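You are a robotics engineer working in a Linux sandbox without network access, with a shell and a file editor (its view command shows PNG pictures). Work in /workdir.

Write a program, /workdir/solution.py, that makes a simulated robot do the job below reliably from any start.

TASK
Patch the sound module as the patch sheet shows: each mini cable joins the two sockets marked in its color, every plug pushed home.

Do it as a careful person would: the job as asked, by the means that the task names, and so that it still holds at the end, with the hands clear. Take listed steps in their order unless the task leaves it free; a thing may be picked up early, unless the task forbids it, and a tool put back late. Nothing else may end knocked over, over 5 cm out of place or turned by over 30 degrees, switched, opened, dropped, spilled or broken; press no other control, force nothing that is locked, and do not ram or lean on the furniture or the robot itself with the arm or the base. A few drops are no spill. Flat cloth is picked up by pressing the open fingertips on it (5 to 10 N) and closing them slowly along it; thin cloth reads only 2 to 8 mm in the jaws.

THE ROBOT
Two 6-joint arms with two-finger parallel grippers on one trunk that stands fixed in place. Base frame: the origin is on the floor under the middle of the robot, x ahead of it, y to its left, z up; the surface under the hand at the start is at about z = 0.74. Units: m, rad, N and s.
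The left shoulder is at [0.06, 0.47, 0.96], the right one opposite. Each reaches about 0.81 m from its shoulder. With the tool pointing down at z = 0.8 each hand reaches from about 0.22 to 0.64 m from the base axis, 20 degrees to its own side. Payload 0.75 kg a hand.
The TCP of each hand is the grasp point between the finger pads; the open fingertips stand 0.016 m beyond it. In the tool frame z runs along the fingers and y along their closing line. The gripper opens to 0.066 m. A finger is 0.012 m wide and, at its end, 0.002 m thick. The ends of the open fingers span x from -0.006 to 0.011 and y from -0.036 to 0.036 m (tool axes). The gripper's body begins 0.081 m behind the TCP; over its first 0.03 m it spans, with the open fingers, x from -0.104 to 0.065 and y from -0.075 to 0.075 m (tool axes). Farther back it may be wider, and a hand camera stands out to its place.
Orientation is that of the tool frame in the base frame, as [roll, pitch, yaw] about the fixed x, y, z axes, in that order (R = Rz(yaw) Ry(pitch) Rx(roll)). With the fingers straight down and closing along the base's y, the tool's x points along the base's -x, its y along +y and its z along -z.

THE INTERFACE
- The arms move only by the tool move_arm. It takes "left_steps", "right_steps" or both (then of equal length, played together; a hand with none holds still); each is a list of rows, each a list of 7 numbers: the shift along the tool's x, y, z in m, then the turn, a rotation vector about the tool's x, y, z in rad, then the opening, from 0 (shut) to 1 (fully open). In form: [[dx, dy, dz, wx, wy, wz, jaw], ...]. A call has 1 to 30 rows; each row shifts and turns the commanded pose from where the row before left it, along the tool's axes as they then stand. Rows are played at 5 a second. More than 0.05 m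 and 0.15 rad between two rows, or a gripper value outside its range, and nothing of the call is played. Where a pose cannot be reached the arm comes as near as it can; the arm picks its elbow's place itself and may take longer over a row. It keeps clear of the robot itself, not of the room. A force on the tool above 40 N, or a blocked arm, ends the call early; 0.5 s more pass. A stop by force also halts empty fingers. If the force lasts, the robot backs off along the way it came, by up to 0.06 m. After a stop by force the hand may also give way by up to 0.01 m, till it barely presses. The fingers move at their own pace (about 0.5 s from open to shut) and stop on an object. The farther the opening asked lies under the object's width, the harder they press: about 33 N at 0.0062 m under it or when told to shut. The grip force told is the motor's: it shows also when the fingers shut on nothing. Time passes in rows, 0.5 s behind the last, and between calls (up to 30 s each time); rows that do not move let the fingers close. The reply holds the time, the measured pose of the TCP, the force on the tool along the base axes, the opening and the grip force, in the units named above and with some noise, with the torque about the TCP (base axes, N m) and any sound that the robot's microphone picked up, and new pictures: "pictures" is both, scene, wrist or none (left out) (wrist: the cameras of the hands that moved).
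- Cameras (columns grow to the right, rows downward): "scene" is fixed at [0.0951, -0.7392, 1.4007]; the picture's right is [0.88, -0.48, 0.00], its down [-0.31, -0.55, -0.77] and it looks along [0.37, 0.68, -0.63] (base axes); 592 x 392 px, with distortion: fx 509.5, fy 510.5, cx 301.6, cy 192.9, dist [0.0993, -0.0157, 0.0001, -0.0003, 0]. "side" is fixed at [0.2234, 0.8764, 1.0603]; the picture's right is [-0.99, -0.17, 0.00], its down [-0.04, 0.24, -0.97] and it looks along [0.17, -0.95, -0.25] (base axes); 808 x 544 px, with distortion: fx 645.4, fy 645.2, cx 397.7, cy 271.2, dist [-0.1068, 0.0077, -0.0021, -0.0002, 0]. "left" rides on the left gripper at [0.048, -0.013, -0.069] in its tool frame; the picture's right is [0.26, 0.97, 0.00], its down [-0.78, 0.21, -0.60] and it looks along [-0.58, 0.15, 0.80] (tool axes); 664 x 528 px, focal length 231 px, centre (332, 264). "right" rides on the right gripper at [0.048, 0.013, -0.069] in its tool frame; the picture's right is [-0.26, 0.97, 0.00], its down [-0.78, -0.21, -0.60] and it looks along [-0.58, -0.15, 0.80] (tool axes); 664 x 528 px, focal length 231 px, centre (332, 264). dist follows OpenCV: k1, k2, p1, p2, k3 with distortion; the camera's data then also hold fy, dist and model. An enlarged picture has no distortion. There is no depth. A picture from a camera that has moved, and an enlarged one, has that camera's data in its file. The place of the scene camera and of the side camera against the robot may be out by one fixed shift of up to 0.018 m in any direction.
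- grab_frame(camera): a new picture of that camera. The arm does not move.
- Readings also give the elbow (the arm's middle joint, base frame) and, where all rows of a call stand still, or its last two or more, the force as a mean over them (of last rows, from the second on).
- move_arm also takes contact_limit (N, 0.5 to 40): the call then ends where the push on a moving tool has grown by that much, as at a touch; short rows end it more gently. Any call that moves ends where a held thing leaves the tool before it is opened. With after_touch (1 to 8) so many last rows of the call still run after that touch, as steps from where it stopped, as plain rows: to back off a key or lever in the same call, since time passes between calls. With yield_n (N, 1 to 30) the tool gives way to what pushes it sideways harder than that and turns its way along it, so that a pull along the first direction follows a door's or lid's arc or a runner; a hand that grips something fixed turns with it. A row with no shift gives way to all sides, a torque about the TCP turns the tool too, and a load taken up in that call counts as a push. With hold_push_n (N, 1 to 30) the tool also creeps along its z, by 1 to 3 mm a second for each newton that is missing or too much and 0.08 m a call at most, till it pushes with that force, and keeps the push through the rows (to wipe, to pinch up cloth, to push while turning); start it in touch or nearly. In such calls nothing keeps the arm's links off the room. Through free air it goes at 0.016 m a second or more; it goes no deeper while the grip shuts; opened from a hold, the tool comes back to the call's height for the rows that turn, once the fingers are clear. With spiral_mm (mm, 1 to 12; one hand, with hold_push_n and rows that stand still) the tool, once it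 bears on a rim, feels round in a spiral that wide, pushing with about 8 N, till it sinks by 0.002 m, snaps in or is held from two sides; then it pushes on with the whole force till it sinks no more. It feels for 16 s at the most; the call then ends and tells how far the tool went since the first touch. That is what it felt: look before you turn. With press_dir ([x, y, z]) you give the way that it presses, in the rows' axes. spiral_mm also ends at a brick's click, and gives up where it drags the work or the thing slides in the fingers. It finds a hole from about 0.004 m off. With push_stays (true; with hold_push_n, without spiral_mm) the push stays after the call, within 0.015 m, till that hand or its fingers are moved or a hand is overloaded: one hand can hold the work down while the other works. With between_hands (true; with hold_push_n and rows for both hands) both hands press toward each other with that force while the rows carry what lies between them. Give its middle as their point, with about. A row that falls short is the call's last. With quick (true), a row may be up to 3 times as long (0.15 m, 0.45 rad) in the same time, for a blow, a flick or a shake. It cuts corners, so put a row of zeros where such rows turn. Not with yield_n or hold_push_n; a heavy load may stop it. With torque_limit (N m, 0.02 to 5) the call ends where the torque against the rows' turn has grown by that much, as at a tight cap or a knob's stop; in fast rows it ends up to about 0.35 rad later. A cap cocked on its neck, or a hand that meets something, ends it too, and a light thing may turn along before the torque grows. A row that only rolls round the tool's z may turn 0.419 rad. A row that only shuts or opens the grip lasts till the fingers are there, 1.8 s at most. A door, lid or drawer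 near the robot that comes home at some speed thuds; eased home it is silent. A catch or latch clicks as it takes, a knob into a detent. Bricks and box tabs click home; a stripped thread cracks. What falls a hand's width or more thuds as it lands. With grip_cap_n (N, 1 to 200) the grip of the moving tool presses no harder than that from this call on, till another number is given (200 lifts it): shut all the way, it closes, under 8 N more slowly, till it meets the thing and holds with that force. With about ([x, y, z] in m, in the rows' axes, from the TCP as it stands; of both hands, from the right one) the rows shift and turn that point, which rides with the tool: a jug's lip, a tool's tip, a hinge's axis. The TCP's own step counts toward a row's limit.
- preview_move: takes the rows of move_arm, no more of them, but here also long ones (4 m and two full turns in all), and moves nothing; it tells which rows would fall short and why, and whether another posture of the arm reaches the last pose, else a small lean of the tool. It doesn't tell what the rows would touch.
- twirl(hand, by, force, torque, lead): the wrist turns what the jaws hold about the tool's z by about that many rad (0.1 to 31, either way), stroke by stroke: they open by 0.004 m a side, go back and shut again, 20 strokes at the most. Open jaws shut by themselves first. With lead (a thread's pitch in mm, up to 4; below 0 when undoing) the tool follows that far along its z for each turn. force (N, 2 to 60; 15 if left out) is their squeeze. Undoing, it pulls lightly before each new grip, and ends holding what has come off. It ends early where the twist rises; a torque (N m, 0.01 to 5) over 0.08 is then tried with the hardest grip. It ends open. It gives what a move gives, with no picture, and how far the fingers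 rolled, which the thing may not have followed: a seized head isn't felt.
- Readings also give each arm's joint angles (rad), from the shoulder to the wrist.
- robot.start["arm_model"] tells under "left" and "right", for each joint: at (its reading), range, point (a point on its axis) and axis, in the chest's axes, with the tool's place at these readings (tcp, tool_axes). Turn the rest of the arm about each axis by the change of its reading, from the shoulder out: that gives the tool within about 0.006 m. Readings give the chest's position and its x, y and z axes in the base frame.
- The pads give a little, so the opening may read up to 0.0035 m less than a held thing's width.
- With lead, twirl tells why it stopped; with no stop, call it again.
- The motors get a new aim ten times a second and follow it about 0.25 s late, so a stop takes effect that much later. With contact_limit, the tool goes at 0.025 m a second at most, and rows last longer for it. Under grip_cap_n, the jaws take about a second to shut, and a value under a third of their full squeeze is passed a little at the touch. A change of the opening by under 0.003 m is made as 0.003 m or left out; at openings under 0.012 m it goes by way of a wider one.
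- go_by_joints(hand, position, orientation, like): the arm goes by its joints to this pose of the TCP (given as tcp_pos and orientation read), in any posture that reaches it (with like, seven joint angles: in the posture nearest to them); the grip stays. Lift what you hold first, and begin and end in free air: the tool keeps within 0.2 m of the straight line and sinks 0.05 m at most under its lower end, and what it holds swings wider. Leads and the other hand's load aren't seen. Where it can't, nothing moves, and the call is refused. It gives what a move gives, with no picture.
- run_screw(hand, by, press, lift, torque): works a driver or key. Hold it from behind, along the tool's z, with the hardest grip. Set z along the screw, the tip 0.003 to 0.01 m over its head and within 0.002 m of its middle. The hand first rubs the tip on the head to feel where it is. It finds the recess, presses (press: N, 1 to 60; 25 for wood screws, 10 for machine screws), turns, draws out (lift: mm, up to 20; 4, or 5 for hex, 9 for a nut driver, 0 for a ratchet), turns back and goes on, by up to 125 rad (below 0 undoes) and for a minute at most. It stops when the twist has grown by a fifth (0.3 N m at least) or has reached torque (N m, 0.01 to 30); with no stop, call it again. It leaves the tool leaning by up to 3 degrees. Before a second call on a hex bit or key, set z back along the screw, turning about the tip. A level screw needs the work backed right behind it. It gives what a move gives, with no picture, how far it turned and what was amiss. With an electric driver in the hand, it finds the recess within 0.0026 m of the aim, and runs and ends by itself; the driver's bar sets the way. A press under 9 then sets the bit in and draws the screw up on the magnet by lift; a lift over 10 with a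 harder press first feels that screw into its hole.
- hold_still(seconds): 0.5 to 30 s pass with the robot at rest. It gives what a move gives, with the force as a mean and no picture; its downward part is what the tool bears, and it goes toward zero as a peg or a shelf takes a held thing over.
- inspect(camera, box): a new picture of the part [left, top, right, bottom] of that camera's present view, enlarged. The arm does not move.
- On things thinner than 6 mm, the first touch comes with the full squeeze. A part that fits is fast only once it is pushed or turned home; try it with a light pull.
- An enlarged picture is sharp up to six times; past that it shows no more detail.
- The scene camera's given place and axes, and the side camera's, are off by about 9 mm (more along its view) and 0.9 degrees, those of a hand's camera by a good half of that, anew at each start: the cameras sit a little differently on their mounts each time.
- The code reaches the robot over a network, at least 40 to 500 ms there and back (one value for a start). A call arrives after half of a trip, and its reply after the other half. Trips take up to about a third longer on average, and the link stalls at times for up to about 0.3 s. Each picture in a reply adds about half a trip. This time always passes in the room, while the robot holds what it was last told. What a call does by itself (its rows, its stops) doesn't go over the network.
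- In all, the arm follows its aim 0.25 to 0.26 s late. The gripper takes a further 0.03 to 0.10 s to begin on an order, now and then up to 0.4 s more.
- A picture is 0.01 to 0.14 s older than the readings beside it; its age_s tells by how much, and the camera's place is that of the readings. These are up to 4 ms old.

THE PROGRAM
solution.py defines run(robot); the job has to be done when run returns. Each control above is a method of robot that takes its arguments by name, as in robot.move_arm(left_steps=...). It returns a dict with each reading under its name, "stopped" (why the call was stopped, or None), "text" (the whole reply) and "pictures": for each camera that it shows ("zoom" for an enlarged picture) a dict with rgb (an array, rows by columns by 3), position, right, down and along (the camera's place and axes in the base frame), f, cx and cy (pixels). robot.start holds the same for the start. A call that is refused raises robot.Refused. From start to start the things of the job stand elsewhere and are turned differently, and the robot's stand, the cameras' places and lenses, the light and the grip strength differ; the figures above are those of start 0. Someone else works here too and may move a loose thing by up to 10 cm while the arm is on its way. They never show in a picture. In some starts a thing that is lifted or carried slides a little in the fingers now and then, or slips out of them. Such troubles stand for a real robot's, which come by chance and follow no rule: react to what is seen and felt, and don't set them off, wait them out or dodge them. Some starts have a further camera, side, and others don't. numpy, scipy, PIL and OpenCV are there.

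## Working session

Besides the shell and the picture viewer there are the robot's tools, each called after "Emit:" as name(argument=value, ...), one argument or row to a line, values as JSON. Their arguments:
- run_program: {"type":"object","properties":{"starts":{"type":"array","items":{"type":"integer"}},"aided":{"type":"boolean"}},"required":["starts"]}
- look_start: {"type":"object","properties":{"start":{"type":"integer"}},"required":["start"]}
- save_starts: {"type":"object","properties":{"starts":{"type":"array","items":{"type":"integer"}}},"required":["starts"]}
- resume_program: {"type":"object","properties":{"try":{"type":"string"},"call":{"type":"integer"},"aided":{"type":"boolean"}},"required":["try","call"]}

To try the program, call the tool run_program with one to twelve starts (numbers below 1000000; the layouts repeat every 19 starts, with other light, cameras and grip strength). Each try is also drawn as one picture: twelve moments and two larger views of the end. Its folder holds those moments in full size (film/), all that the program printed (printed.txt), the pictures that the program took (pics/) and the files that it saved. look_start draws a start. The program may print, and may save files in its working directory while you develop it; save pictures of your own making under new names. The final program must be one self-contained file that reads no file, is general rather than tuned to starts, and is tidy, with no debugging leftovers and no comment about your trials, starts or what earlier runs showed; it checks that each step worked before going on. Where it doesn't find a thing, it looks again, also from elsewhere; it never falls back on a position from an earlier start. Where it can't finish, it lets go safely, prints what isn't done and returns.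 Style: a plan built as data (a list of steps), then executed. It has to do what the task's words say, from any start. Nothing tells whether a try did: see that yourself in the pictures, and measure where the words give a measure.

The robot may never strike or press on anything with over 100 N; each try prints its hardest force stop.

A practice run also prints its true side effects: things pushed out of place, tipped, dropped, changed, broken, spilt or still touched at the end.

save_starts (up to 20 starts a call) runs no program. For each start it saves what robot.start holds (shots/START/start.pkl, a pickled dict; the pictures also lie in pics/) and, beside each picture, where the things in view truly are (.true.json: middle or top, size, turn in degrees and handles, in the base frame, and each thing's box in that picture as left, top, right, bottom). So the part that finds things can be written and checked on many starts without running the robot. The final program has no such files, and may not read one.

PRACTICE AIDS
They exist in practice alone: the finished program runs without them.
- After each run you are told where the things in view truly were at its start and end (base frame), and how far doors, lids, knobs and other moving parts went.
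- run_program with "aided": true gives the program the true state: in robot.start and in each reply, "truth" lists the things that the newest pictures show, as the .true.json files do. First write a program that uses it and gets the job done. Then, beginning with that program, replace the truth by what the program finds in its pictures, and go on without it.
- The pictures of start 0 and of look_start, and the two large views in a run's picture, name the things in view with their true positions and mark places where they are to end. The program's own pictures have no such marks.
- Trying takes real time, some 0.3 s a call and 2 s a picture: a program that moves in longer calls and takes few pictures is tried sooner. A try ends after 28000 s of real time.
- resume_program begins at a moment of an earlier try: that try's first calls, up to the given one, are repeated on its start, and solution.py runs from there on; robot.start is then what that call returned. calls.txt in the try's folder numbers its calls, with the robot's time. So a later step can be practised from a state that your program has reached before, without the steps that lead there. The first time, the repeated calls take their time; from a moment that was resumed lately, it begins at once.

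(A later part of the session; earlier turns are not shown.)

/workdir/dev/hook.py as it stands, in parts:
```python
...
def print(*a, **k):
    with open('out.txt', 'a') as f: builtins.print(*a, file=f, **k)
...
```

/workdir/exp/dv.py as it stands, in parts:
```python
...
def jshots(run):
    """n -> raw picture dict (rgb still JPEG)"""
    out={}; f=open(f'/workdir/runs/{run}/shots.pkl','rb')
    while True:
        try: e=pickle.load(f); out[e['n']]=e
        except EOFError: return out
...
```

```bash
cd /workdir; sed -n 261,460p src/j_socket.py; cat src/k_job.py src/l_run.py dev/d1.py dev/hook.py
```

```text
        for height in (0.004, 0.0025):
            crossing = self.line_up(arm, socket)
            if len(crossing) < IN_THE_WAY / (6 if any(self.pushes[hand, socket] for hand in self.arms) else 1):
                return
            # The points fill a plane of sight; the cable is pushed square to that, on the side where it meets the panel.
            normal = np.linalg.eigh(np.cov(crossing.T))[1][:, 0]
            way = level(normal) * np.copysign(1, normal @ (crossing.mean(0) - 0.002 * Z))
            print('   sweep', (crossing.mean(0) * 1e3).round(1), way.round(2), level((self.at_socket(arm, socket) @ arm.mount)[:3, 3]).round(2))  # DEV
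            tips = np.outer((-0.008, -0.008, 0.008, 0.025, 0.025, 0.025), way) + np.outer((HOVER, height, height, height, height, 0.02), Z)
            poses = shift((tips - self.pin(arm, socket)[:3, 3]) @ self.world.panel[:3, :3].T) @ arm.pose
            self.rig.press(arm, np.repeat(poses, 2, 0), np.zeros(2 * len(poses)))
            self.see_pin(arm, socket)
        self.line_up(arm, socket)

    # ---- into the socket

    def steering(self, arm):
        """Joint turns that move the pin's tip.

        First for a metre along each of the panel's axes, by the shoulder and the wrist; then for a metre down by
        the shoulder alone, and how far that takes the tip aside. The other joints rest, and so add no play.
        """
        tip, rear = ((arm.slopes(point) @ self.world.panel[:3, :3]).T for point in on_axis(arm.grip.plug, np.array([0, 0.003])))
        down = SHOULDER / -tip[2, 1]
        return np.linalg.pinv(np.vstack([tip * (SHOULDER + WRIST), (rear - tip) * WRIST]))[:, :3], down, tip @ down + Z

    def peck(self, arm, socket, aim, further):
        """Aim the tip with the wrist, land it with the shoulder alone, further down than seems needed, and wiggle it in."""
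        for left in range(6, -1, -1):
            way = aim - self.pin(arm, socket)[:3, 3]
            steer, down, drift = self.steering(arm)
            turns = steer @ way
            height, miss = min(-way[2], turns[1] / down[1]), length((way + drift * way[2])[:2])
            print('      aim', ((way + drift * way[2])[:2] * 1e3).round(1), round(height * 1e3, 1), (turns * 1e3).round(1), arm.looseness[1].round(2))  # DEV
            if not left or (miss < 0.0008 and height > 0.0035):
                break
            if height > 0.0035:
                self.rig.nudge(arm, np.outer((0.5, 1), turns * WRIST))
            else:  # up, and a little down again to take up the shoulder's play
                self.rig.nudge(arm, np.outer(height - HOVER - np.array([0.002, 0.002, 0]), down))
            self.see_pin(arm, socket)
        landing = down * (further - way[2])
        self.rig.nudge(arm, np.vstack([0.6 * landing, landing + WIGGLE @ (steer @ -Z, np.eye(6)[5])]), free=False)

    def drive(self, arm, socket, depth, force):
        """Push the pin toward a depth in its socket, with the fingers centred over that."""
        pin = self.pin(arm, socket)
        way = np.r_[-0.7 * on_axis(pin, 0.03)[:2].clip(-0.004, 0.004), min(0, -depth - pin[2, 3])]
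        poses = shift(np.outer((0.4, 0.8, 1, 1, 1, 1, 1), self.world.panel[:3, :3] @ way)) @ arm.pose
        self.rig.press(arm, poses, force * np.array([0.25, 0.6, 1, 1, 1, 0.5, 0]))
        print('   drive', force, self.rig.snapped, (way * 1e3).round(1), arm.force)  # DEV

    def enter(self, end):
        """Get the pin into its socket, as far as it goes freely. Once it is hidden, the grip that was seen before counts."""
        arm, socket, grip = end.arm, end.socket, end.arm.grip
        error, further, grip.landed, self.rig.snapped = np.zeros(3), 0.0015, False, False
        self.clear_mouth(arm, socket)
        for beyond in AIMS:
            sight = self.at_socket(arm, socket)[:3, :3] @ (grip.plug - arm.mount)[:3, 3]
            print('    try', beyond * 1e3, (error * 1e3).round(1), round(further * 1e3, 1))  # DEV
            self.peck(arm, socket, beyond * level(sight) + error, further)
            grip.landed = True
            depth, pin = self.see_standing(arm, socket, grip.colour, grip.plug, INSIDE), self.pin(arm, socket)
            if pin[2, 3] > -IN_MOUTH:
                # The tip rests on the panel, so its seen height shows how far its distance is misjudged; or it fell short.
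                error = 0.7 * min(pin[2, 3], IN_MOUTH) * sight / sight[2]
                further = np.clip(further + pin[2, 3] - IN_MOUTH, 0.0015, 0.0075)
            elif length(pin[:2, 3]) < 0.0035 and (pin[2, 3] > -1.1 * INSIDE or length(on_axis(pin, 0.03)[:2]) > 0.0015):
                self.drive(arm, socket, AT_SPRING, 5)
                depth, pin = self.see_standing(arm, socket, grip.colour, grip.plug, INSIDE), self.pin(arm, socket)
            if self.rig.snapped or (pin[2, 3] < -INSIDE and length(pin[:2, 3]) < 0.0045 and depth > INSIDE / 2):
                self.world.entered[socket], grip.socket = grip.colour, socket
                self.world.panel[:2, 3] += (carry(arm.pose, grip.plug[:3, 3]) - self.world.socket(socket))[:2] / 2
                return
            if length(pin[:2, 2]) > 5 * DEG or length(pin[:2, 3]) > 0.009 or pin[2, 3] < -INSIDE / 2:
                self.rig.straight(arm, shift(0.012 * Z) @ arm.pose, pace=0.3)
                self.line_up(arm, socket)
        grip.failures += 1
        grip.forget_sightings()
        raise Trouble(f"the {grip.colour} plug did not find its socket")

    def take_standing(self, end):
        """Grip a plug that stands in its socket; tells how deep it is. One that is missed twice running has fallen out."""
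        arm, socket, held = end.arm, end.socket, end.hold.plug()
        colour, short = self.world.entered[socket], shift(0.022 * Z) @ held
        self.bring(arm, socket, short, -AT_SPRING)
        depth = self.see_standing(arm, socket, colour, short, AT_SPRING)
        if depth <= 0:
            if socket in self.doubtful:
                self.world.forget(socket)
            self.doubtful ^= {socket}
            raise Trouble(f"the {colour} plug is not seen in its socket")
        self.doubtful.discard(socket)
        for _ in range(4):
            self.bring(arm, socket, held, -depth)
            self.see_socket(arm, socket, held)
            plug = inverse(self.at_socket(arm, socket)) @ plug_frame(np.zeros(3), -Z, depth)
            print('   regrip', ((on_axis(plug, 0.03) - on_axis(held, 0.03)) * 1e3).round(1))  # DEV
            if length(on_axis(plug, 0.03) - on_axis(held, 0.03)) < 0.0025:
                break
        self.handling.shut(arm, colour, end.hold)
        arm.grip.plug, arm.grip.socket = plug, socket
        return depth

    def held_depth(self, arm, least=INSIDE / 2):
        """How deep the held plug is in its socket. With less than the least it is lifted out, if it comes freely."""
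        grip, socket, low = arm.grip, arm.grip.socket, arm.pose[2, 3]
        depth = self.see_standing(arm, socket, grip.colour, grip.plug, min(-self.pin(arm, socket)[2, 3], HOME - 0.002))
        if depth >= least:
            return depth
        self.rig.straight(arm, shift(0.018 * Z) @ arm.pose, pace=0.3)
        print('   lifted', round((arm.pose[2, 3] - low) * 1e3, 1))  # DEV
        if arm.pose[2, 3] < low + 0.007:
            self.rig.set_jaw(arm, 0)
            return AT_SPRING
        grip.socket = None
        self.world.forget(socket)
        raise Trouble(f"the {grip.colour} plug is not in its socket")

    def leave_standing(self, arm):
        """Let go of an entered plug, once it is deep enough to stand by itself."""
        depth = -self.pin(arm, arm.grip.socket)[2, 3]
        for force, least in ((5, 0), (9, 0.85 * INSIDE)):
            if depth < 1.5 * INSIDE:
                self.drive(arm, arm.grip.socket, AT_SPRING, force)
                depth = self.held_depth(arm, least)
        self.handling.let_go(arm)

    def pull_out(self, arm):
        """Tug the held plug straight up till it is out, and relax after each tug."""
        for force in (24, 24, 27, 27):
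            poses = shift(np.outer(np.linspace(0.002, 0.008, 6), Z)) @ arm.pose
            self.rig.press(arm, poses, -force * np.array([0.3, 0.6, 0.8, 1, 1, 1]))
            self.rig.set_jaw(arm, 0)
            print('   pulled', arm.force)  # DEV
            self.held_depth(arm, 1.5 * INSIDE)
        self.handling.let_go(arm)

    def snaps_in(self, end):
        """Push the entered plug harder and harder, gripping it anew between the pushes; tells whether it is home.

        It is so once it is heard to snap in, or is seen fully down both in the grip and standing free.
        """
        arm, depth = end.arm, 0
        for force in (30, 34, 37, None):
            if not arm.grip and min(depth, self.take_standing(end)) > HOME:
                return True
            if force and not self.rig.snapped:
                self.drive(arm, end.socket, PIN, force)
            if self.rig.snapped or not force:
                return self.rig.snapped
            depth = self.held_depth(arm)
            if depth > 1.5 * INSIDE:
                self.handling.let_go(arm)

    def push_home(self, end):
        """Push the entered plug home and let go of it. One that keeps jamming has a cable under it, and is pulled out."""
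        arm, socket = end.arm, end.socket
        colour = self.world.entered[socket]
        self.pushes[arm, socket] += 1
        if arm.grip and not arm.grip.firm(arm.side):
            self.leave_standing(arm)
        if not self.snaps_in(end):
            self.pull_out(arm)
            raise Trouble(f"the {colour} plug is jammed")
        self.world.seated.add(socket)
        self.rig.snapped = False
        self.see_standing(arm, socket, colour, arm.grip.plug, PIN)  # DEV
        self.handling.let_go(arm)
        self.rig.withdraw(arm, 0.03)
        self.rig.straight(arm, shift(0.07 * Z) @ arm.pose)

    def plug_in(self, colour):
        """Plug in one more end of a cable: one that is under way, or else the more awkward one."""
        sockets = self.world.wiring[colour]

        def urgency(end):
            misfit = end.arm.grip.misfit(end.arm.side) if end.arm.grip else 0
            return end.socket in self.world.entered, self.seat_costs(end, [*self.world.entered, *sockets])[1].min() + 4 * misfit

        end = max(self.open_ends(colour), key=urgency)
        if not (end.arm.grip and end.arm.grip.socket):
            self.hover(end, sockets[1 - sockets.index(end.socket)])
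        if end.socket not in self.world.entered:
            self.enter(end)
        self.push_home(end)

    def look_over(self):
        """Look at the patch with both hands: a socket that both see bare has lost its plug again."""
        self.rig.route({arm: arm.home for arm in self.arms})
        bare = set(self.world.seated)
        for arm in self.arms:
            picture = self.rig.look(arm, self.world.panel[:3, 3], 0.36)
            seen = self.find_panel(picture, 0.05)
            print('   over', seen is not None and [float(bareness(picture, picture.pose @ seen, s).round(2)) for s in sorted(self.world.seated)], PANEL.last[1:])  # DEV
            bare = {socket for socket in bare if seen is not None and bareness(picture, picture.pose @ seen, socket) > 0.9}
        for socket in bare:
            self.world.forget(socket)
        self.looked_over = set(self.world.seated)


# -------------------------------------------------------------------- the job

Step = collections.namedtuple("Step", "subject action arguments", defaults=[()])
PATIENCE, TIME_LIMIT = 15, 2000


class Job:
    """Builds the plan from the present state of things, and anew after every trouble."""

    def __init__(self, robot):
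        self.world = World()
        self.rig = Rig(robot, self.world)
        self.arms = self.rig.arms
        self.survey = Survey(self.rig)
        self.handling = Handling(self.rig, self.survey)
        self.patching = Patching(self.rig, self.handling)
        self.troubles = collections.Counter()
        self.mishaps = Trouble, robot.Refused, ValueError, cv2.error  # the last two come of fits that degenerate

    def cable_steps(self, colour):
        """The steps that are left for one cable."""
        handling, patching = self.handling, self.patching
        ends = patching.open_ends(colour)
        loose = [end for end in ends if end.socket not in self.world.entered]
        held = any(arm.grip.colour == colour for arm in self.rig.holders())
        steps = [Step(colour, patching.plug_in, [colour])] * (len(ends) - len(loose))
        if len(loose) == 2:
            if not held:
                steps += [Step(colour, handling.pick_up, [colour])]
            if not (held and all(map(patching.ready, loose))):
                steps += [Step(colour, patching.take_ends, [colour])]
        elif loose and not (held and patching.ready(*loose)):
            steps += [Step(colour, handling.put_down)] * held + [Step(colour, patching.pick_last, [colour])]
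        return steps + [Step(colour, patching.plug_in, [colour])] * len(loose)

    def plan(self):
        """The steps that are left; what has given too much trouble is left out."""
        if not self.patching.order:
            steps = [Step("survey", action) for action in
                     (self.survey.find_module, self.survey.read_sheet, self.survey.find_cables, self.patching.choose_order)]
        else:
            steps = [step for colour in self.patching.order for step in self.cable_steps(colour)]
            steps += [Step("check", self.patching.look_over)] * (self.patching.looked_over != self.world.seated)
        return [step for step in steps if self.troubles[step.subject] < PATIENCE and self.rig.time < TIME_LIMIT]

    def recover(self, subject, trouble):
        """Get the hands clear of whatever went wrong, and see what they still hold; now and then, begin the cable anew."""
        if isinstance(trouble, HeldUp) and [arm.grip.socket for arm in self.rig.holders()] == [None, None]:
            # The cable between the hands has caught on one of them.
            self.handling.let_go(min(self.arms, key=lambda arm: arm.pose[2, 3]))
        for arm in self.arms:
            low = arm.pose[2, 3] < PANEL_Z + 0.07
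            if arm.grip and not arm.grip.socket:
                if low:
                    self.rig.straight(arm, shift(0.04 * Z) @ arm.pose, pace=0.35)
                self.rig.set_jaw(arm, 0, grip_cap_n=200)
                self.handling.see_grip(arm)
            elif not arm.grip and (low or arm.jaw == 0 or self.rig.other(arm).grip):
                self.rig.set_jaw(arm, max(NARROW, arm.opening), grip_cap_n=200)
                self.rig.withdraw(arm, 0.06)
        count = self.troubles[subject]
        if count >= PATIENCE or (count % 4 == 0 and subject not in self.world.entered.values()):
            self.handling.put_down()

    def perform(self, steps):
        """Carry steps out till one goes wrong."""
        for step in steps:
            self.rig.whim = 0.3 * min(self.troubles[step.subject], 4)
            try:
                step.action(*step.arguments)
            except self.mishaps as trouble:
                print(f"{step.subject}: {trouble}")
                isinstance(trouble, Trouble) or tb()  # DEV
                self.troubles[step.subject] += 1
                for _ in range(3):
                    with contextlib.suppress(*self.mishaps):
                        return self.recover(step.subject, trouble)
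                return

    def finish(self):
        """Let go of everything, park the hands and tell what is not done."""
        self.perform([Step("parking", self.handling.put_down)])
        for arm in self.arms:
            arm.grip, arm.jaw = None, 1.0
        self.perform([Step("parking", self.rig.route, ({arm: arm.home for arm in self.arms},))])
        if not self.world.wiring:
            print("Not done: the module and its patch sheet could not be made out.")
        for colour, sockets in self.world.wiring.items():
            if not all(socket in self.world.seated for socket in sockets):
                print(f"Not done: the {colour} cable is not patched.")


def run(robot):
    job = Job(robot)
    while plan := job.plan():
        job.perform(plan)
    job.finish()
def run(robot):
    job = fresh(robot)
    try:
        while (plan := job.plan()) and job.troubles.total() < 20:
            job.perform(plan)
        job.finish()
    except Exception: tb()
import pickle, traceback, time, sys, os
np.set_printoptions(precision=4, suppress=True, linewidth=190)
import builtins
def print(*a, **k):
    with open('out.txt', 'a') as f: builtins.print(*a, file=f, **k)
def snapshot(job):
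    return dict(world=dict(vars(job.world)), lying=dict(job.survey.lying), order=job.patching.order, panel_seen={a.name: v for a, v in job.patching.panel_seen.items()}, dropped=dict(job.rig.dropped),
                arms=[{k: (dict(vars(v)) if k == 'grip' and v else v) for k, v in vars(a).items() if k != 'lens'} for a in job.arms])
LIMIT = 1400
class Spy:
    def __init__(s, robot, n=0, start=None):
        s.r, s.n, s.job, s.start, s.Refused, s.t, s.cpu = robot, n, None, start or robot.start, robot.Refused, 0, 0
        pickle.dump(s.start, open('start.pkl', 'wb'))
    def __getattr__(s, name):
        def f(**kw):
            s.n += 1
            if s.t > LIMIT: raise TimeoutError('dev limit')
            r = getattr(s.r, name)(**kw)
            if 'time' in r: s.t = r['time']
            if s.job:
                pickle.dump(dict(n=s.n, t=s.t, name=name, kw=kw, text=r['text'], truth=r.get('truth'), **snapshot(s.job)), open('log.pkl', 'ab'))
            for k, p in (r.get('pictures') or {}).items():
                pickle.dump(dict(p, n=s.n, cam=kw.get('camera', k), rgb=cv2.imencode('.jpg', p['rgb'][:, :, ::-1], [cv2.IMWRITE_JPEG_QUALITY, 95, cv2.IMWRITE_JPEG_SAMPLING_FACTOR, cv2.IMWRITE_JPEG_SAMPLING_FACTOR_444])[1].tobytes()), open('shots.pkl', 'ab'))
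            if 'heard' in r['text']: print('   HEARD', s.n, r['text'][r['text'].index('heard'):][:60].split('\n')[0])
            if 'out of reach' in r['text']: print('   SHORT', s.n, r['text'][r['text'].index('out of reach'):][45:150].split('\n')[0])
            if r.get('stopped'): print('   STOPPED', s.n, r['stopped'][:200])
            return r
        return f
def traced(obj, spy, names):
    for name in names:
        def wrap(f, name=name):
            def g(*a, **k):
                print(f'[{spy.n} t={spy.t:.0f} cpu={time.process_time():.0f} w={time.strftime("%H:%M:%S")}] {name}', *[(x.arm.name, x.socket, round(float(x.hold.angle) / DEG)) if isinstance(x, End) else getattr(x, 'name', x) for x in a[:1] if isinstance(x, (str, End, Arm))])
                if name == 'pick' and spy.job.world.seated: spy.grab_frame(camera='scene')
                return f(*a, **k)
            return g
        if hasattr(obj, name): setattr(obj, name, wrap(getattr(obj, name)))
STEPS = ['take_standing', 'pick', 'swivel', 'lift', 'take_hanging', 'hover', 'spread', 'enter', 'push_home', 'recover', 'finish', 'put_down', 'look_over', 'part']
def spied(spy):
    job = spy.job = Job(spy)
    for o in (job, job.handling, job.patching): traced(o, spy, STEPS)
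    return job
def fresh(robot): return spied(Spy(robot))
def resumed(robot, run, n):
    d = '/workdir/runs/' + run + '/'
    job = spied(Spy(robot, n, pickle.load(open(d + 'start.pkl', 'rb'))))
    f = open(d + 'log.pkl', 'rb'); out = open('log.pkl', 'ab')
    while True:
        try: e = pickle.load(f)
        except EOFError: break
        if e['n'] > n: break
        pickle.dump(e, out)
    out.close()
    vars(job.world).update(e['world']); job.survey.lying = e['lying']; job.patching.order = e['order']; job.patching.panel_seen = {a: e['panel_seen'][a.name] for a in job.arms if a.name in (e['panel_seen'] or {})}
    for a, v in zip(job.arms, e['arms']):
        vars(a).update(v)
        if a.grip: g = Grip(None, None); vars(g).update(a.grip); a.grip = g
        if 'left_tcp_pos' in robot.start: a.read(robot.start)
    return job
def tb(): print(''.join(traceback.format_exception(sys.exc_info()[1], limit=-4))[-1200:])
```

```bash
cd /workdir; ls runs | tail -15; for s in 59 61 62 63 64 65 66 67 68 69 70 71; do echo "== $s"; grep -A3 "HEARD.*snap" runs/034_start$s/out.txt | grep -E "standing" | sed -E 's/standing ([0-9.]+) .* rim ([-0-9.]+) held \[ *([-0-9.]+) +([-0-9.]+) +([-0-9.]+) *\].*/\1:\2:\5/' | tr -d ' ' | tr '\n' ' '; echo; done
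```

```text
033_start57
033_start58
033_start60
034_start59
034_start61
034_start62
034_start63
034_start64
034_start65
034_start66
034_start67
034_start68
034_start69
034_start70
034_start71
== 59
0.94:14.2:-16. 0.79:14.3:-17.4 0.96:13.8:-14.3 1.02:14.1:-14.9 0.93:14.3:-14. 1.0:14.1:-14.6 0.99:14.3:-15. 0.98:14.4:-14.9 0.97:14.5:-14.4 0.83:14.3:-16.1 0.92:14.5:-15.5 0.77:14.4:-16.1 
== 61
1.0:14.3:-15.1 0.86:14.4:-14.6 1.02:13.9:-15.9 0.88:14.0:-19.7 0.92:14.5:-14.9 1.13:14.3:-15.2 0.96:14.3:-14.2 0.9:14.2:-14.1 0.89:14.6:-15.3 0.71:13.1:-19.2 0.86:14.1:-14.5 0.77:14.3:-15.6 
== 62
1.03:14.2:-15.4 1.01:14.3:-13.8 0.93:14.1:-14.2 1.01:14.2:-15. 0.94:14.3:-16.8 1.01:14.6:-15.3 0.98:14.6:-14.8 1.02:14.2:-15.4 1.06:14.4:-16.8 0.83:14.3:-15.2 0.97:13.9:-18.1 0.61:7.3:-15. 
== 63
0.69:14.6:-16. 0.85:14.4:-14.1 0.93:14.1:-15.3 0.64:14.0:-21.7 0.79:14.4:-14. 0.95:14.2:-14.8 0.95:14.4:-14.8 0.56:14.3:-18.2 0.49:2.4:-16. 0.71:14.4:-18.3 0.74:14.0:-18.3 0.76:14.3:-17.8 
== 64
1.04:14.1:-15.8 0.96:14.3:-14.5 0.85:12.6:-14.5 0.91:14.0:-16.8 0.98:14.3:-15.2 1.1:14.3:-15. 0.96:12.8:-12.7 0.99:14.3:-15.9 0.97:14.5:-14.3 0.87:14.5:-15.8 0.98:14.0:-15.5 0.85:14.2:-14.4 
== 65
0.94:14.4:-14. 0.84:14.3:-14.5 0.94:13.8:-14.5 0.96:14.1:-15.2 0.81:14.4:-16.5 0.76:13.0:-13.4 0.76:14.4:-14.7 0.92:14.6:-14.7 0.89:14.7:-15.3 0.96:14.3:-15. 0.83:14.0:-14.6 0.76:14.2:-14.5 
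== 66
0.91:14.4:-17.2 1.06:14.4:-14.8 
== 67
0.87:14.2:-13.7 0.85:14.3:-14.6 0.92:13.8:-14.3 0.86:14.1:-15.6 0.79:14.4:-15.4 1.01:14.4:-14.3 0.92:14.5:-14.6 0.73:14.3:-15.9 0.86:14.5:-14.9 0.7:14.3:-15. 0.72:13.7:-17.7 0.93:14.4:-14.3 
== 68
0.94:14.3:-16. 1.03:14.3:-15.7 0.96:14.1:-14.3 1.05:13.4:-13.9 0.9:14.4:-15. 1.05:14.3:-21.4 1.01:14.4:-15.8 0.97:14.3:-13.1 0.96:14.4:-14.2 0.89:13.9:-18. 0.68:14.1:-14. 0.79:14.4:-16.1 
== 69
0.96:14.3:-17.3 0.92:14.3:-16.7 0.98:14.0:-18.7 0.95:14.0:-18. 0.85:14.5:-14.3 0.85:14.2:-14.9 0.94:14.3:-14.8 0.8:14.4:-17.6 0.92:13.8:-17.5 0.91:14.5:-15.4 0.84:10.6:-16.4 0.87:14.5:-16.9 
== 70
0.85:14.3:-15.3 0.83:14.3:-18.4 0.87:14.1:-14.6 0.94:14.0:-17.6 0.99:14.3:-14.9 1.0:14.5:-15.9 0.9:14.6:-16. 0.86:14.1:-17.8 0.93:14.6:-17.5 0.63:12.9:-18.6 0.95:14.0:-16.7 0.59:6.7:-19.3 
== 71
0.91:14.5:-17.2 0.72:14.2:-17.7 1.01:13.8:-15.3 0.89:14.1:-16.2 0.88:14.3:-16.5 1.01:14.4:-15.4 0.92:14.7:-15.2 0.95:14.3:-16.7 0.93:14.3:-16.1 0.8:14.3:-16.3 0.83:14.5:-16.4 0.98:14.8:-15.7 
```

```bash
cd /workdir; cat exp/lg.sh exp/dv.py exp/mall.sh exp/ed.py exp/v.py; wc -l exp/mock.py
```

```text
#!/bin/bash
cut -c1-${W:-130} /workdir/runs/$1/out.txt | sed -E 's/ cpu=[0-9]+ w=[0-9:]+//; s/ +/ /g' | grep -v -E "^ (${X:-zzz}|option|aim|feel)" 
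import sys; sys.path.insert(0,'/workdir/exp')
from core import *; import json,glob,pickle,time
np.set_printoptions(precision=4, suppress=True, linewidth=170)
def data(f):
    d=json.load(open(f[:-4]+'.json')); d['rgb']=cv2.imread(f)[:,:,::-1].copy(); return d
def load(f): return Picture(data(f))
def pics(run): return [f for f in sorted(glob.glob(f'/workdir/runs/{run}/pics/*.png')) if '/000_' not in f]
def dots(im,U,col=(0,255,0),r=1):
    for u in np.reshape(U,(-1,2)):
        if abs(u).max()<3000: cv2.circle(im,tuple(np.round(u*8).astype(int)),int(8*r),col,-1,cv2.LINE_AA,3)
def mont(ims,n,w,name='a'):
    ims=[cv2.resize(a,(w,int(w*a.shape[0]/a.shape[1])),interpolation=cv2.INTER_AREA if w<a.shape[1] else cv2.INTER_CUBIC) for a in ims]
    h=max(a.shape[0] for a in ims); ims=[np.pad(a,((0,h-a.shape[0]),(0,0),(0,0))) for a in ims]
    while len(ims)%n: ims.append(ims[0]*0)
    cv2.imwrite(f'/workdir/v/{name}.png',np.vstack([np.hstack(ims[i:i+n]) for i in range(0,len(ims),n)]))
def text(im,t,y=18,s=0.7): cv2.putText(im,str(t),(4,y),0,s,(0,0,0),4); cv2.putText(im,str(t),(4,y),0,s,(0,255,255),1)
def log(run):
    out=[]; f=open(f'/workdir/runs/{run}/log.pkl','rb')
    while True:
        try: out.append(pickle.load(f))
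        except EOFError: return {e['n']:e for e in out}
def drawplug(im,p,plug,col=(0,255,0),r=1.5):
    dots(im,p.pixel(plug_outline(plug)[0]),col,r); dots(im,p.pixel(plug[:3,3]),(255,255,0),2)
class O: pass
def shots(run):
    """(n, entry, file) for each picture call of a run"""
    L=log(run); own=[e for n,e in sorted(L.items()) if e['name'] in('inspect','grab_frame')]; F=pics(run)
    return [(e['n'],e,f) for e,f in zip(own[::-1],F[::-1])][::-1]
def seen(e,f):
    a=O(); vars(a).update([a for a in e['arms'] if a['name']==e['kw']['camera']][0]); p=load(f); p.pose=a.pose@a.mount
    if a.grip: g=O(); vars(g).update(a.grip); a.grip=g
    for sign in [-a.side] if a.grip else [-1,1]: p.hide(carry(inverse(a.mount),finger_corners(a.opening,sign)))
    return a,p
def ang(g): return np.degrees(np.arctan2(g[:2,2],g[2,2])).round(1)
def shots(run):
    L=log(run); own=[e for n,e in sorted(L.items()) if e['name'] in('inspect','grab_frame')]; F=[f for f in pics(run)]
    return [(e['n'],e,f) for e,f in zip(own[::-1],F[::-1])][::-1]
def jshots(run):
    """n -> raw picture dict (rgb still JPEG)"""
    out={}; f=open(f'/workdir/runs/{run}/shots.pkl','rb')
    while True:
        try: e=pickle.load(f); out[e['n']]=e
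        except EOFError: return out
def bgr(e): return cv2.imdecode(np.frombuffer(e['rgb'],np.uint8),1)
def jseen(L,S,n):
    e=L[n]; a=O(); vars(a).update([a for a in e['arms'] if a['name']==e['kw']['camera']][0]); p=Picture(dict(S[n],rgb=bgr(S[n])[:,:,::-1].copy())); p.pose=a.pose@a.mount
    if a.grip: g=O(); vars(g).update(a.grip); a.grip=g
    if e['name']=='inspect':
        for sign in [-a.side] if a.grip else [-1,1]: p.hide(carry(inverse(a.mount),finger_corners(a.opening,sign)))
    return a,p
#!/bin/bash
cd /workdir/exp
python3 mock.py 0 1 2 3 4 5 6 7 8 9 "$@" > /tmp/m1.txt 2>&1 & python3 mock.py 10 11 12 13 14 15 16 17 18 "$@" > /tmp/m2.txt 2>&1; wait
cat /tmp/m1.txt /tmp/m2.txt | cut -c1-${W:-400} | sed -E "s/np.float64//g; s/'//g" | head -${N:-70}
def path(p): return p if '/' in p else f'/workdir/src/{p}.py'
def sub(p,a,b,n=1):
    p=path(p); s=open(p).read(); assert s.count(a)>=1,(p,a); open(p,'w').write(s.replace(a,b) if n==0 else s.replace(a,b,n))
def between(p,a,b,new):
    p=path(p); s=open(p).read(); i=s.index(a); j=s.index(b,i) if b else len(s); open(p,'w').write(s[:i]+new+s[j:])
from dv import *
# v.py RUN cols width n1 n2 ... (a-b for ranges)
run=sys.argv[1]; cols,w=int(sys.argv[2]),int(sys.argv[3]); S=jshots(run); ns=[]
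for a in sys.argv[4:]:
    if '-' in a: lo,hi=map(int,a.split('-')); ns+=[n for n in sorted(S) if lo<=n<=hi]
    else: ns.append(int(a))
ims=[]
for n in ns:
    im=bgr(S[n]); im=cv2.resize(im,(w,int(w*im.shape[0]/im.shape[1])),interpolation=cv2.INTER_AREA); text(im,f"{n} {S[n]['cam']}"); ims.append(im)
mont(ims,cols,w); print(ns)
158 exp/mock.py
```

```bash
cd /workdir; for s in 59 61 62 63 64 65 66 67 68 69 70 71; do echo "== $s $(grep -E '^\[' runs/034_start$s/out.txt | tail -1 | cut -c1-16)"; grep -E "^(green|yellow|red|purple|blue|orange|survey|check|parking):" runs/034_start$s/out.txt | cut -c1-90 | sort | uniq -c; done
```

```text
== 59 [562 t=934 cpu=1
      1 green: a move ended early (stopped in row 1 (left hand): the force on the tool passed its 
== 61 [625 t=916 cpu=1
      1 orange: the orange plug is not in its socket
== 62 [547 t=855 cpu=1
== 63 [838 t=1278 cpu=
      1 green: the green plug did not find its socket
      1 orange: the orange plug is not in its socket
      1 yellow: the yellow plug did not find its socket
== 64 [698 t=1280 cpu=
      1 blue: the left hand cannot go straight there
      1 blue: the left hand does not get round the blue plug
      3 blue: the left hand pushes the blue plug away
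      1 green: the green plug has shifted in the left hand
== 65 [596 t=856 cpu=1
      1 blue: a move ended early (it fell short)
== 66 [532 t=658 cpu=8
      5 blue: a move ended early (stopped in row 2 (right hand): the force on the tool passed its 
      2 blue: a move ended early (stopped in row 3 (right hand): the force on the tool passed its 
      6 blue: no blue plug was found within reach
      2 blue: the blue plug is not where it was expected
      1 green: the green plug is not where it was expected
      1 green: the right hand does not get round the green plug
      3 green: the right hand pushes the green plug away
== 67 [506 t=688 cpu=1
== 68 [597 t=921 cpu=1
== 69 [767 t=1091 cpu=
      1 orange: the orange plug has shifted in the right hand
      1 red: the panel was not seen
      1 red: the red plug did not find its socket
      1 yellow: no yellow plug was found within reach
== 70 [560 t=821 cpu=1
      1 blue: the blue plug is not in its socket
== 71 [520 t=718 cpu=1
```

```bash
cd /workdir; for d in runs/033_* runs/034_*; do grep -A2 "STOPPED" $d/out.txt | grep -B1 -A1 -E "^   drive" | cut -c1-170 | sed "s|^|$(basename $d) |"; done | head -60; echo; grep -h -E "^   drive (30|34|37)" runs/034_*/out.txt | awk '{print $2,$3}' | sort | uniq -c
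```

```text
033_start50    STOPPED 763 stopped in row 5 (right hand): the force on the tool passed its limit at 40 N (the readings are from after the stop); the commanded pose is now the measure
033_start50    drive 34 True [ 0.2  0.7 -0.9] [-4.  -1.4  5.9]
033_start50    standing 0.98 [ -0.3  -0.3 -14.6] [-1.9 -1. ] rim 14.3 held [ -0.8  -1.3 -15.6] [-4.  -1.4  5.9]
034_start70    STOPPED 431 stopped in row 5 (left hand): the force on the tool passed its limit at 42 N (the readings are from after the stop); the commanded pose is now the measured
034_start70    drive 37 False [0.9 0.7 0. ] [-3.1  3.8  4.2]
034_start70    standing 0.69 [ -0.7   0.5 -11. ] [0.1 0.7] rim 11.2 held [ -1.8  -0.8 -17.1] [-3.1  3.8  4.2]

     11 30 False
    126 30 True
      4 34 False
      5 34 True
      2 37 False
      2 37 True
```

```bash
cd /workdir; cat exp/mock.py
```

```text
import sys; sys.path.insert(0,'/workdir/exp')
import core, pickle, time, traceback, numpy as np
from core import *
np.set_printoptions(precision=3, suppress=True, linewidth=190)
LAY=pickle.load(open('/workdir/exp/lay.pkl','rb'))
WIRING={'green':[(1,1),(1,2)],'yellow':[(1,0),(1,3)],'red':[(0,3),(2,4)],'purple':[(0,1),(1,4)],'blue':[(0,4),(2,5)],'orange':[(0,2),(1,5)]}
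V='-v' in sys.argv; BAND='-b' in sys.argv
core.print=(lambda *a,**k: print(*a)) if V else (lambda *a,**k: print('    !',*a) if not str(a[0]).startswith(' ') else None)
class Fake:
    class Refused(Exception): pass
    def __init__(s,n):
        s.start=pickle.load(open(f'/workdir/shots/{n}/start.pkl','rb')); s.arms=[Arm(h,s.start) for h in HANDS]
        s.cmd={a.name:a.pose.copy() for a in s.arms}; s.t=0; s.job=None; s.worst={}; s.step=''; s.times={}; s.info=None; s.band=None; s.needs={}
    def tick(s,dt): s.t+=dt; s.times[s.step.split()[0]]=s.times.get(s.step.split()[0],0)+dt
    def reply(s,text=''):
        r=dict(text=text,stopped=None,time=s.t)
        for a in s.arms:
            T=a.links(a.joints)[0]
            r.update({a.name+'_tcp_pos':T[:3,3],a.name+'_orientation':Rotation.from_matrix(T[:3,:3]).as_euler('xyz'),a.name+'_opening':a.opening,a.name+'_wrist_force':[0,0,0]})
        return r
    def note(s,k,v):
        if v<s.worst.get(k,(9,))[0]: s.worst[k]=(round(float(v),3),s.step,s.info)
    def move_arm(s,**kw):
        n=max(len(kw.get(a.name+'_steps',[])) for a in s.arms); assert 1<=n<=30,n
        pressing=sys._getframe(2).f_code.co_name=='press'
        for i in range(n):
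            for a in s.arms:
                if a.name+'_steps' in kw:
                    row=np.array(kw[a.name+'_steps'][i]); assert length(row[:3])<=.05 and length(row[3:6])<=.15 and 0<=row[6]<=1,(row,s.step)
                    s.cmd[a.name]=s.cmd[a.name]@frame(rotation(row[3:6]),row[:3]); q,m=a.solve(s.cmd[a.name])
                    a.joints=np.clip(a.joints,q-a.play(q),q+a.play(q)); a.opening=row[6]*.066 or .0095
                    s.info=(a.name,[sys._getframe(k).f_code.co_name for k in (2,3,4)],i,n,q.round(2).tolist()); s.note('margin',m)
                    if not pressing and s.job.world.panel is not None:
                        g=s.job.world.gaps(a,a.joints)
                        if 'pick' not in s.step or 'swivel' in s.info[1]: s.note('table',g[0])
                        s.note('deck',g[1:4].min()); s.note('module',g[4:6].min())
                        if len(g)>7: s.note('plugs',g[6:-1].min() if a.opening<.02 else 1)
                        if len(g)>6: s.note('sheet',g[-1])
            s.note('arms',gap_between(s.arms,[a.joints for a in s.arms]))
            s.band_step()
        s.tick(n/5+0.8)
        return s.reply('snap' if pressing and n==7 and sys._getframe(4).f_code.co_name=='snaps_in' and sys._getframe(3).f_locals['force']>10 else '')
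    def band_step(s):
        J=s.job; G=[a.grip for a in J.arms]; col=[g.colour for g in G if g]
        if not col or not BAND: s.band=None; return
        plugs=[]
        for a,g in zip(s.arms,G):
            if g: plugs.append(a.links(a.joints)[0]@g.plug)
            else:
                k=[k for k in J.world.seated if J.world.entered[k]==col[0]]
                if not k: s.band=None; return
                plugs.append(plug_frame(J.world.socket(k[0]),-Z,PIN))
        E=np.array([on_axis(p,PLUG_END+.012) for p in plugs]); S=[a.spheres(a.joints) for a in s.arms]
        C=np.vstack([c for c,r in S]); R=np.hstack([r for c,r in S])+.001
        if s.band is None: s.band=np.linspace(E[0],E[1],40); s.prev=(E,C)
        E0,C0=s.prev; n=int(max(abs(C-C0).max(),abs(E-E0).max())/.002)+2; B=s.band
        for f in np.linspace(0,1,n+1)[1:]:
            c=C0+(C-C0)*f; B[[0,-1]]=E0+(E-E0)*f
            for it in range(3):
                for _ in range(2): B[1:-1]=(B[:-2]+B[2:]+B[1:-1])/3
                d=B[1:-1,None]-c; l=length(d); B[1:-1]+=(d/l[...,None]*(R-l).clip(0)[...,None]).sum(1)
            w=np.r_[0,np.cumsum(length(np.diff(B,axis=0)))]; B=np.transpose([np.interp(np.linspace(0,w[-1],40),w,x) for x in B.T])
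        s.band=B; s.prev=(E,C); need=w[-1]+.024; s.needs.setdefault(s.step,[]).append(round(need*1000))
        if not (s.info[1][1]=='straight' and s.info[1][2]=='take_hanging'): s.note('-need',-need)
    def grab_frame(s,camera): pass
    def hold_still(s,seconds): s.tick(seconds+.3); return s.reply()
class Pic:
    def __init__(s,pose): s.pose=pose
    def shows(s,p): return np.ones(p.shape[:-1],bool)
    def likeness(s,c): return np.zeros((8,8),np.float32)
    def clear(s,p): return np.zeros(p.shape[:-1],bool)
    def pixel(s,p): return p[...,:2]*0
def trial(n,seed=0):
    rng=np.random.default_rng(n+100*seed); L=LAY[n]; robot=Fake(n); job=robot.job=Job(robot)
    def look(arm,target=None,size=0):
        robot.tick(.4)
        if target is not None:
            px=arm.lens.pixel(carry(inverse(arm.pose@arm.mount),target)); robot.note('view',min(px.min(),(arm.lens.size-px).min())/1000)
        return Pic(arm.pose@arm.mount)
    job.rig.look=look
    PANEL.find=lambda p,g,s,m=(): inverse(p.pose)@L['panel']; PANEL.last=(0,0,0); core.find_mount=lambda p,m,o: m
    def read_sheet():
        guess=frame(about(Y,-SHEET_SLOPE),job.world.panel[:3,3]+(0.22,0,0.135)); job.world.sheet=guess@shift(0.04*Z)
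        arm=sorted(job.arms,key=lambda arm:-arm.side*guess[1,3])[0]; other=job.rig.other(arm)
        job.rig.route({arm:job.survey.view(arm,guess[:3,3],0.36,60*DEG),other:other.home}); job.world.sheet=L['sheet']; job.world.wiring=WIRING
    job.survey.read_sheet=read_sheet
    lying={c:[plug_frame(np.array(p),about(Z,np.radians(y-90))[:,0],0.025) for p,y in v.items()] for c,v in L['plugs'].items()}
    for c in WIRING: lying.setdefault(c,[plug_frame(np.array([.38,-.4,.745]),-X,.025)])
    hang={}
    def plugs_in(picture,colour,plane,spread,*a):
        holders=[a for a in job.arms if a.grip]
        if holders:
            if 0 not in hang or length(hang[0][:3,2]-plane[:3,0])>1e-3: hang[0]=plug_frame(plane[:3,3]+rng.normal(size=3)*(.025,.025,.005)*(1 if spread>.05 else .4),unit(-Z+rng.normal(size=3)*.12),PLUG_MIDDLE)
            return [hang[0]]
        return [p for p in lying[colour] if length(on_axis(p,PLUG_MIDDLE)[:2]-plane[:2,3])<spread+.01]
    core.plugs_in=plugs_in
    def fit_grip(arm,picture):
        g=arm.grip
        if not hasattr(g,'seen'):
            g.seen=1
            if sys._getframe(3).f_code.co_name=='press_rear': g.plug=Hold(rng.uniform(57,63)*DEG,rng.uniform(.024,.029),rng.uniform(.002,.005)).plug()
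            else: g.plug=plug_frame(on_axis(g.plug,.033),unit(g.plug[:3,2]+(.03,0,-.03)+rng.normal(size=3)*(.03,.1,.03)),.033+rng.normal()*.0015)
        return True
    core.fit_grip=lambda arm,picture: (fit_grip(arm,picture),setattr(arm.grip,'unseen',0))[0]; core.fit_plug=lambda picture,likeness,plug,*a: (plug,1)
    for name in ('take_standing','swivel','lift','take_hanging','hover','spread','enter','push_home','put_down','resting'):
        for o in (job.handling,job.patching):
            if hasattr(o,name):
                def wrap(f,name=name):
                    def g(*a):
                        before=robot.step
                        robot.step=' '.join([name+('.pick' if name in ('swivel','put_down') else ''),(before+' -').split()[1]]+[f'{e.arm.name[0]}{e.socket}{round(float(e.hold.angle)/DEG)}' for e in a[:1] if isinstance(e,End)])
                        if V: print(robot.step)
                        try: return f(*a)
                        finally: robot.step=before
                    return g
                setattr(o,name,wrap(getattr(o,name)))
    if '-f' in sys.argv:
        done=set(); H=job.handling; P=job.patching
        def once(k): return k not in done and not done.add(k)
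        plug_in=P.plug_in; let_go=H.let_go; swivel=H.swivel; cs=list(WIRING); cs=cs[n%6:]+cs[:n%6]
        def my_plug_in(c):
            half=bool(set(WIRING[c])&job.world.seated); arm=job.rig.holders()[0]
            if c==cs[0] and half and once(c):
                at=arm.pose[:3,3]*(1,1,0)+(-.03,0,0); at[2]=.79 if job.world.over_module(at,0) else .745
                lying[c]=[plug_frame(at,about(Z,rng.uniform(0,6.3))[:,0],PLUG_MIDDLE)]; arm.opening=0; job.rig.check_grips()
            if c==cs[1] and half and once(c): arm.grip.plug=Hold(72*DEG,.03,.004).plug(); raise Trouble('fault bad last')
            if c==cs[2] and once(c): job.troubles[c]+=3; raise Trouble('fault restart')
            return plug_in(c)
        my_plug_in.__name__='plug_in'; P.plug_in=my_plug_in
        def my_let_go(arm):
            if not arm.grip.socket and arm.pose[2,3]<.8:
                p=arm.pose@arm.grip.plug; lying[arm.grip.colour]=[plug_frame(on_axis(p,.03)*(1,1,0)+.745*Z,level(p[:3,2]),.03)]
            let_go(arm)
        H.let_go=my_let_go
        def my_swivel(arm,pose):
            swivel(arm,pose)
            if arm.grip.colour==cs[3] and once(cs[3]): arm.grip.plug=Hold(75*DEG,.03,.004).plug()
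        H.swivel=my_swivel
    t0=time.process_time()
    def named(step):
        def f(*a):
            robot.step=f"{step.action.__name__} {step.subject} "+' '.join(f'{e.arm.name[0]}{e.socket}{round(float(e.hold.angle)/DEG)}' for e in a[:1] if isinstance(e,End))
            if V: print(robot.step)
            step.action(*a)
        return step._replace(action=f)
    while plan:=job.plan(): job.perform([named(s) for s in plan])
    robot.step='finish'; job.finish()
    print(n,'seated',len(job.world.seated),'t',round(robot.t),'cpu',round(time.process_time()-t0),dict(job.troubles),''.join(c[0] for c in job.patching.order))
    lim=dict(margin=-.03,table=.005,deck=.01,module=.001,plugs=.003,sheet=.01,arms=.02,view=.03); lim["-need"]=-.28
    print('    ',{k:v for k,v in robot.worst.items() if v[0]<lim[k]})
    if V: print(*[f'{k} {v[::2]}' for k,v in robot.needs.items() if max(v)>275],sep='\n')
    return robot
Arm.give=lambda s,f: np.zeros(6)
if __name__=='__main__':
    for n in [int(a) for a in sys.argv[1:] if a.isdigit()] or range(19):
        try: r=trial(n)
        except Exception: print(n,traceback.format_exc(limit=-1)[-300:])
    print({k:round(v) for k,v in r.times.items()})
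```

```bash
cd /workdir; W=150 exp/lg.sh 034_start66 | awk '/pick blue/{f=1} f' | head -60; cd exp; python3 -c "
from dv import *
S=jshots('034_start66'); print([(n,S[n]['cam']) for n in S if 235<n<300])"
```

```text
[252 t=304] pick blue
 pick [5.93, 2.86] right [ 0.286 -0.148 0.733] 85.0 0.0305
 flanks 0.0 0.06
 not seen 0.025
 not seen 0.045
 not seen 0.07
blue: the blue plug is not where it was expected
[262 t=314] recover blue
[264 t=317] pick blue
 pick [inf, 0.25] right [ 0.271 -0.214 0.739] 85.0 0.0275
 flanks 0.0 0.02
 over [ 2.3 5.3 -36.7] [ 0.2683 -0.2085 0.7439] [-1. -0.08 0.01] [1.1 0.7 2.3]
 STOPPED 270 stopped in row 2 (right hand): the force on the tool passed its limit at 50 N (the readings are from after the stop); the commanded pos
blue: a move ended early (stopped in row 2 (right hand): the force on the tool passed its limit at 50 N (the readings are from after the stop); the co
[270 t=322] recover blue
[272 t=324] pick blue
blue: no blue plug was found within reach
[301 t=360] recover blue
[301 t=360] pick blue
 pick [inf, 5.43] right [ 0.266 -0.21 0.74 ] 85.0 0.024499999999999997
 flanks 0.0 0.93
[304 t=362] part right
 over [ 11.3 4.2 -34.2] [ 0.2567 -0.1922 0.7463] [-0.99 0.15 -0.01] [-3.1 -3.3 1.5]
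 STOPPED 307 stopped in row 2 (right hand): the force on the tool passed its limit at 52 N (the readings are from after the stop); the commanded pos
blue: a move ended early (stopped in row 2 (right hand): the force on the tool passed its limit at 52 N (the readings are from after the stop); the co
[307 t=366] recover blue
[309 t=368] put_down
[309 t=368] pick blue
 pick [5.83, 2.25] right [ 0.248 -0.188 0.748] 85.0 0.0215
 flanks 0.02 0.06
 over [ -9.5 5.7 -45.5] [ 0.2574 -0.1895 0.7444] [-0.99 0.13 0.02] [-2.5 -3.6 1.4]
 STOPPED 333 stopped in row 2 (right hand): the force on the tool passed its limit at 45 N (the readings are from after the stop); the commanded pos
blue: a move ended early (stopped in row 2 (right hand): the force on the tool passed its limit at 45 N (the readings are from after the stop); the co
[333 t=398] recover blue
[335 t=400] pick blue
 pick [inf, 5.08] right [ 0.268 -0.209 0.739] 85.0 0.024499999999999997
 flanks 0.0 0.9
[338 t=402] part right
 over [ -1.6 0.2 -39. ] [ 0.2688 -0.2113 0.7408] [-1. -0.09 -0.01] [-2.8 -2.9 2.2]
 STOPPED 341 stopped in row 3 (right hand): the force on the tool passed its limit at 60 N (the readings are from after the stop); the commanded pos
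blue: a move ended early (stopped in row 3 (right hand): the force on the tool passed its limit at 60 N (the readings are from after the stop); the co
[341 t=408] recover blue
[343 t=410] pick blue
 pick [inf, 5.87] right [ 0.268 -0.211 0.738] 85.0 0.024499999999999997
 flanks 0.0 0.92
[346 t=412] part right
 not seen 0.025
 not seen 0.045
 not seen 0.07
blue: the blue plug is not where it was expected
[353 t=422] recover blue
[355 t=424] pick blue
blue: no blue plug was found within reach
[384 t=463] recover blue
[384 t=463] put_down
[384 t=463] pick blue
blue: no blue plug was found within reach
[413 t=503] recover blue
[413 t=503] pick blue
 pick [inf, 5.81] right [ 0.27 -0.211 0.736] 85.0 0.024499999999999997
[(237, 'right'), (239, 'right'), (241, 'right'), (244, 'right'), (246, 'right'), (249, 'right'), (253, 'scene'), (255, 'right'), (257, 'right'), (259, 'right'), (261, 'right'), (265, 'scene'), (267, 'right'), (269, 'right'), (273, 'scene'), (275, 'right'), (277, 'left'), (279, 'right'), (281, 'left'), (283, 'right'), (285, 'left'), (287, 'left'), (289, 'right'), (291, 'left'), (293, 'right'), (295, 'left'), (297, 'right'), (299, 'left')]
```

```bash
cd /workdir/exp; python3 v.py 034_start66 3 560 253 255 265 267 269 275
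```

```text
[253, 255, 265, 267, 269, 275]
```

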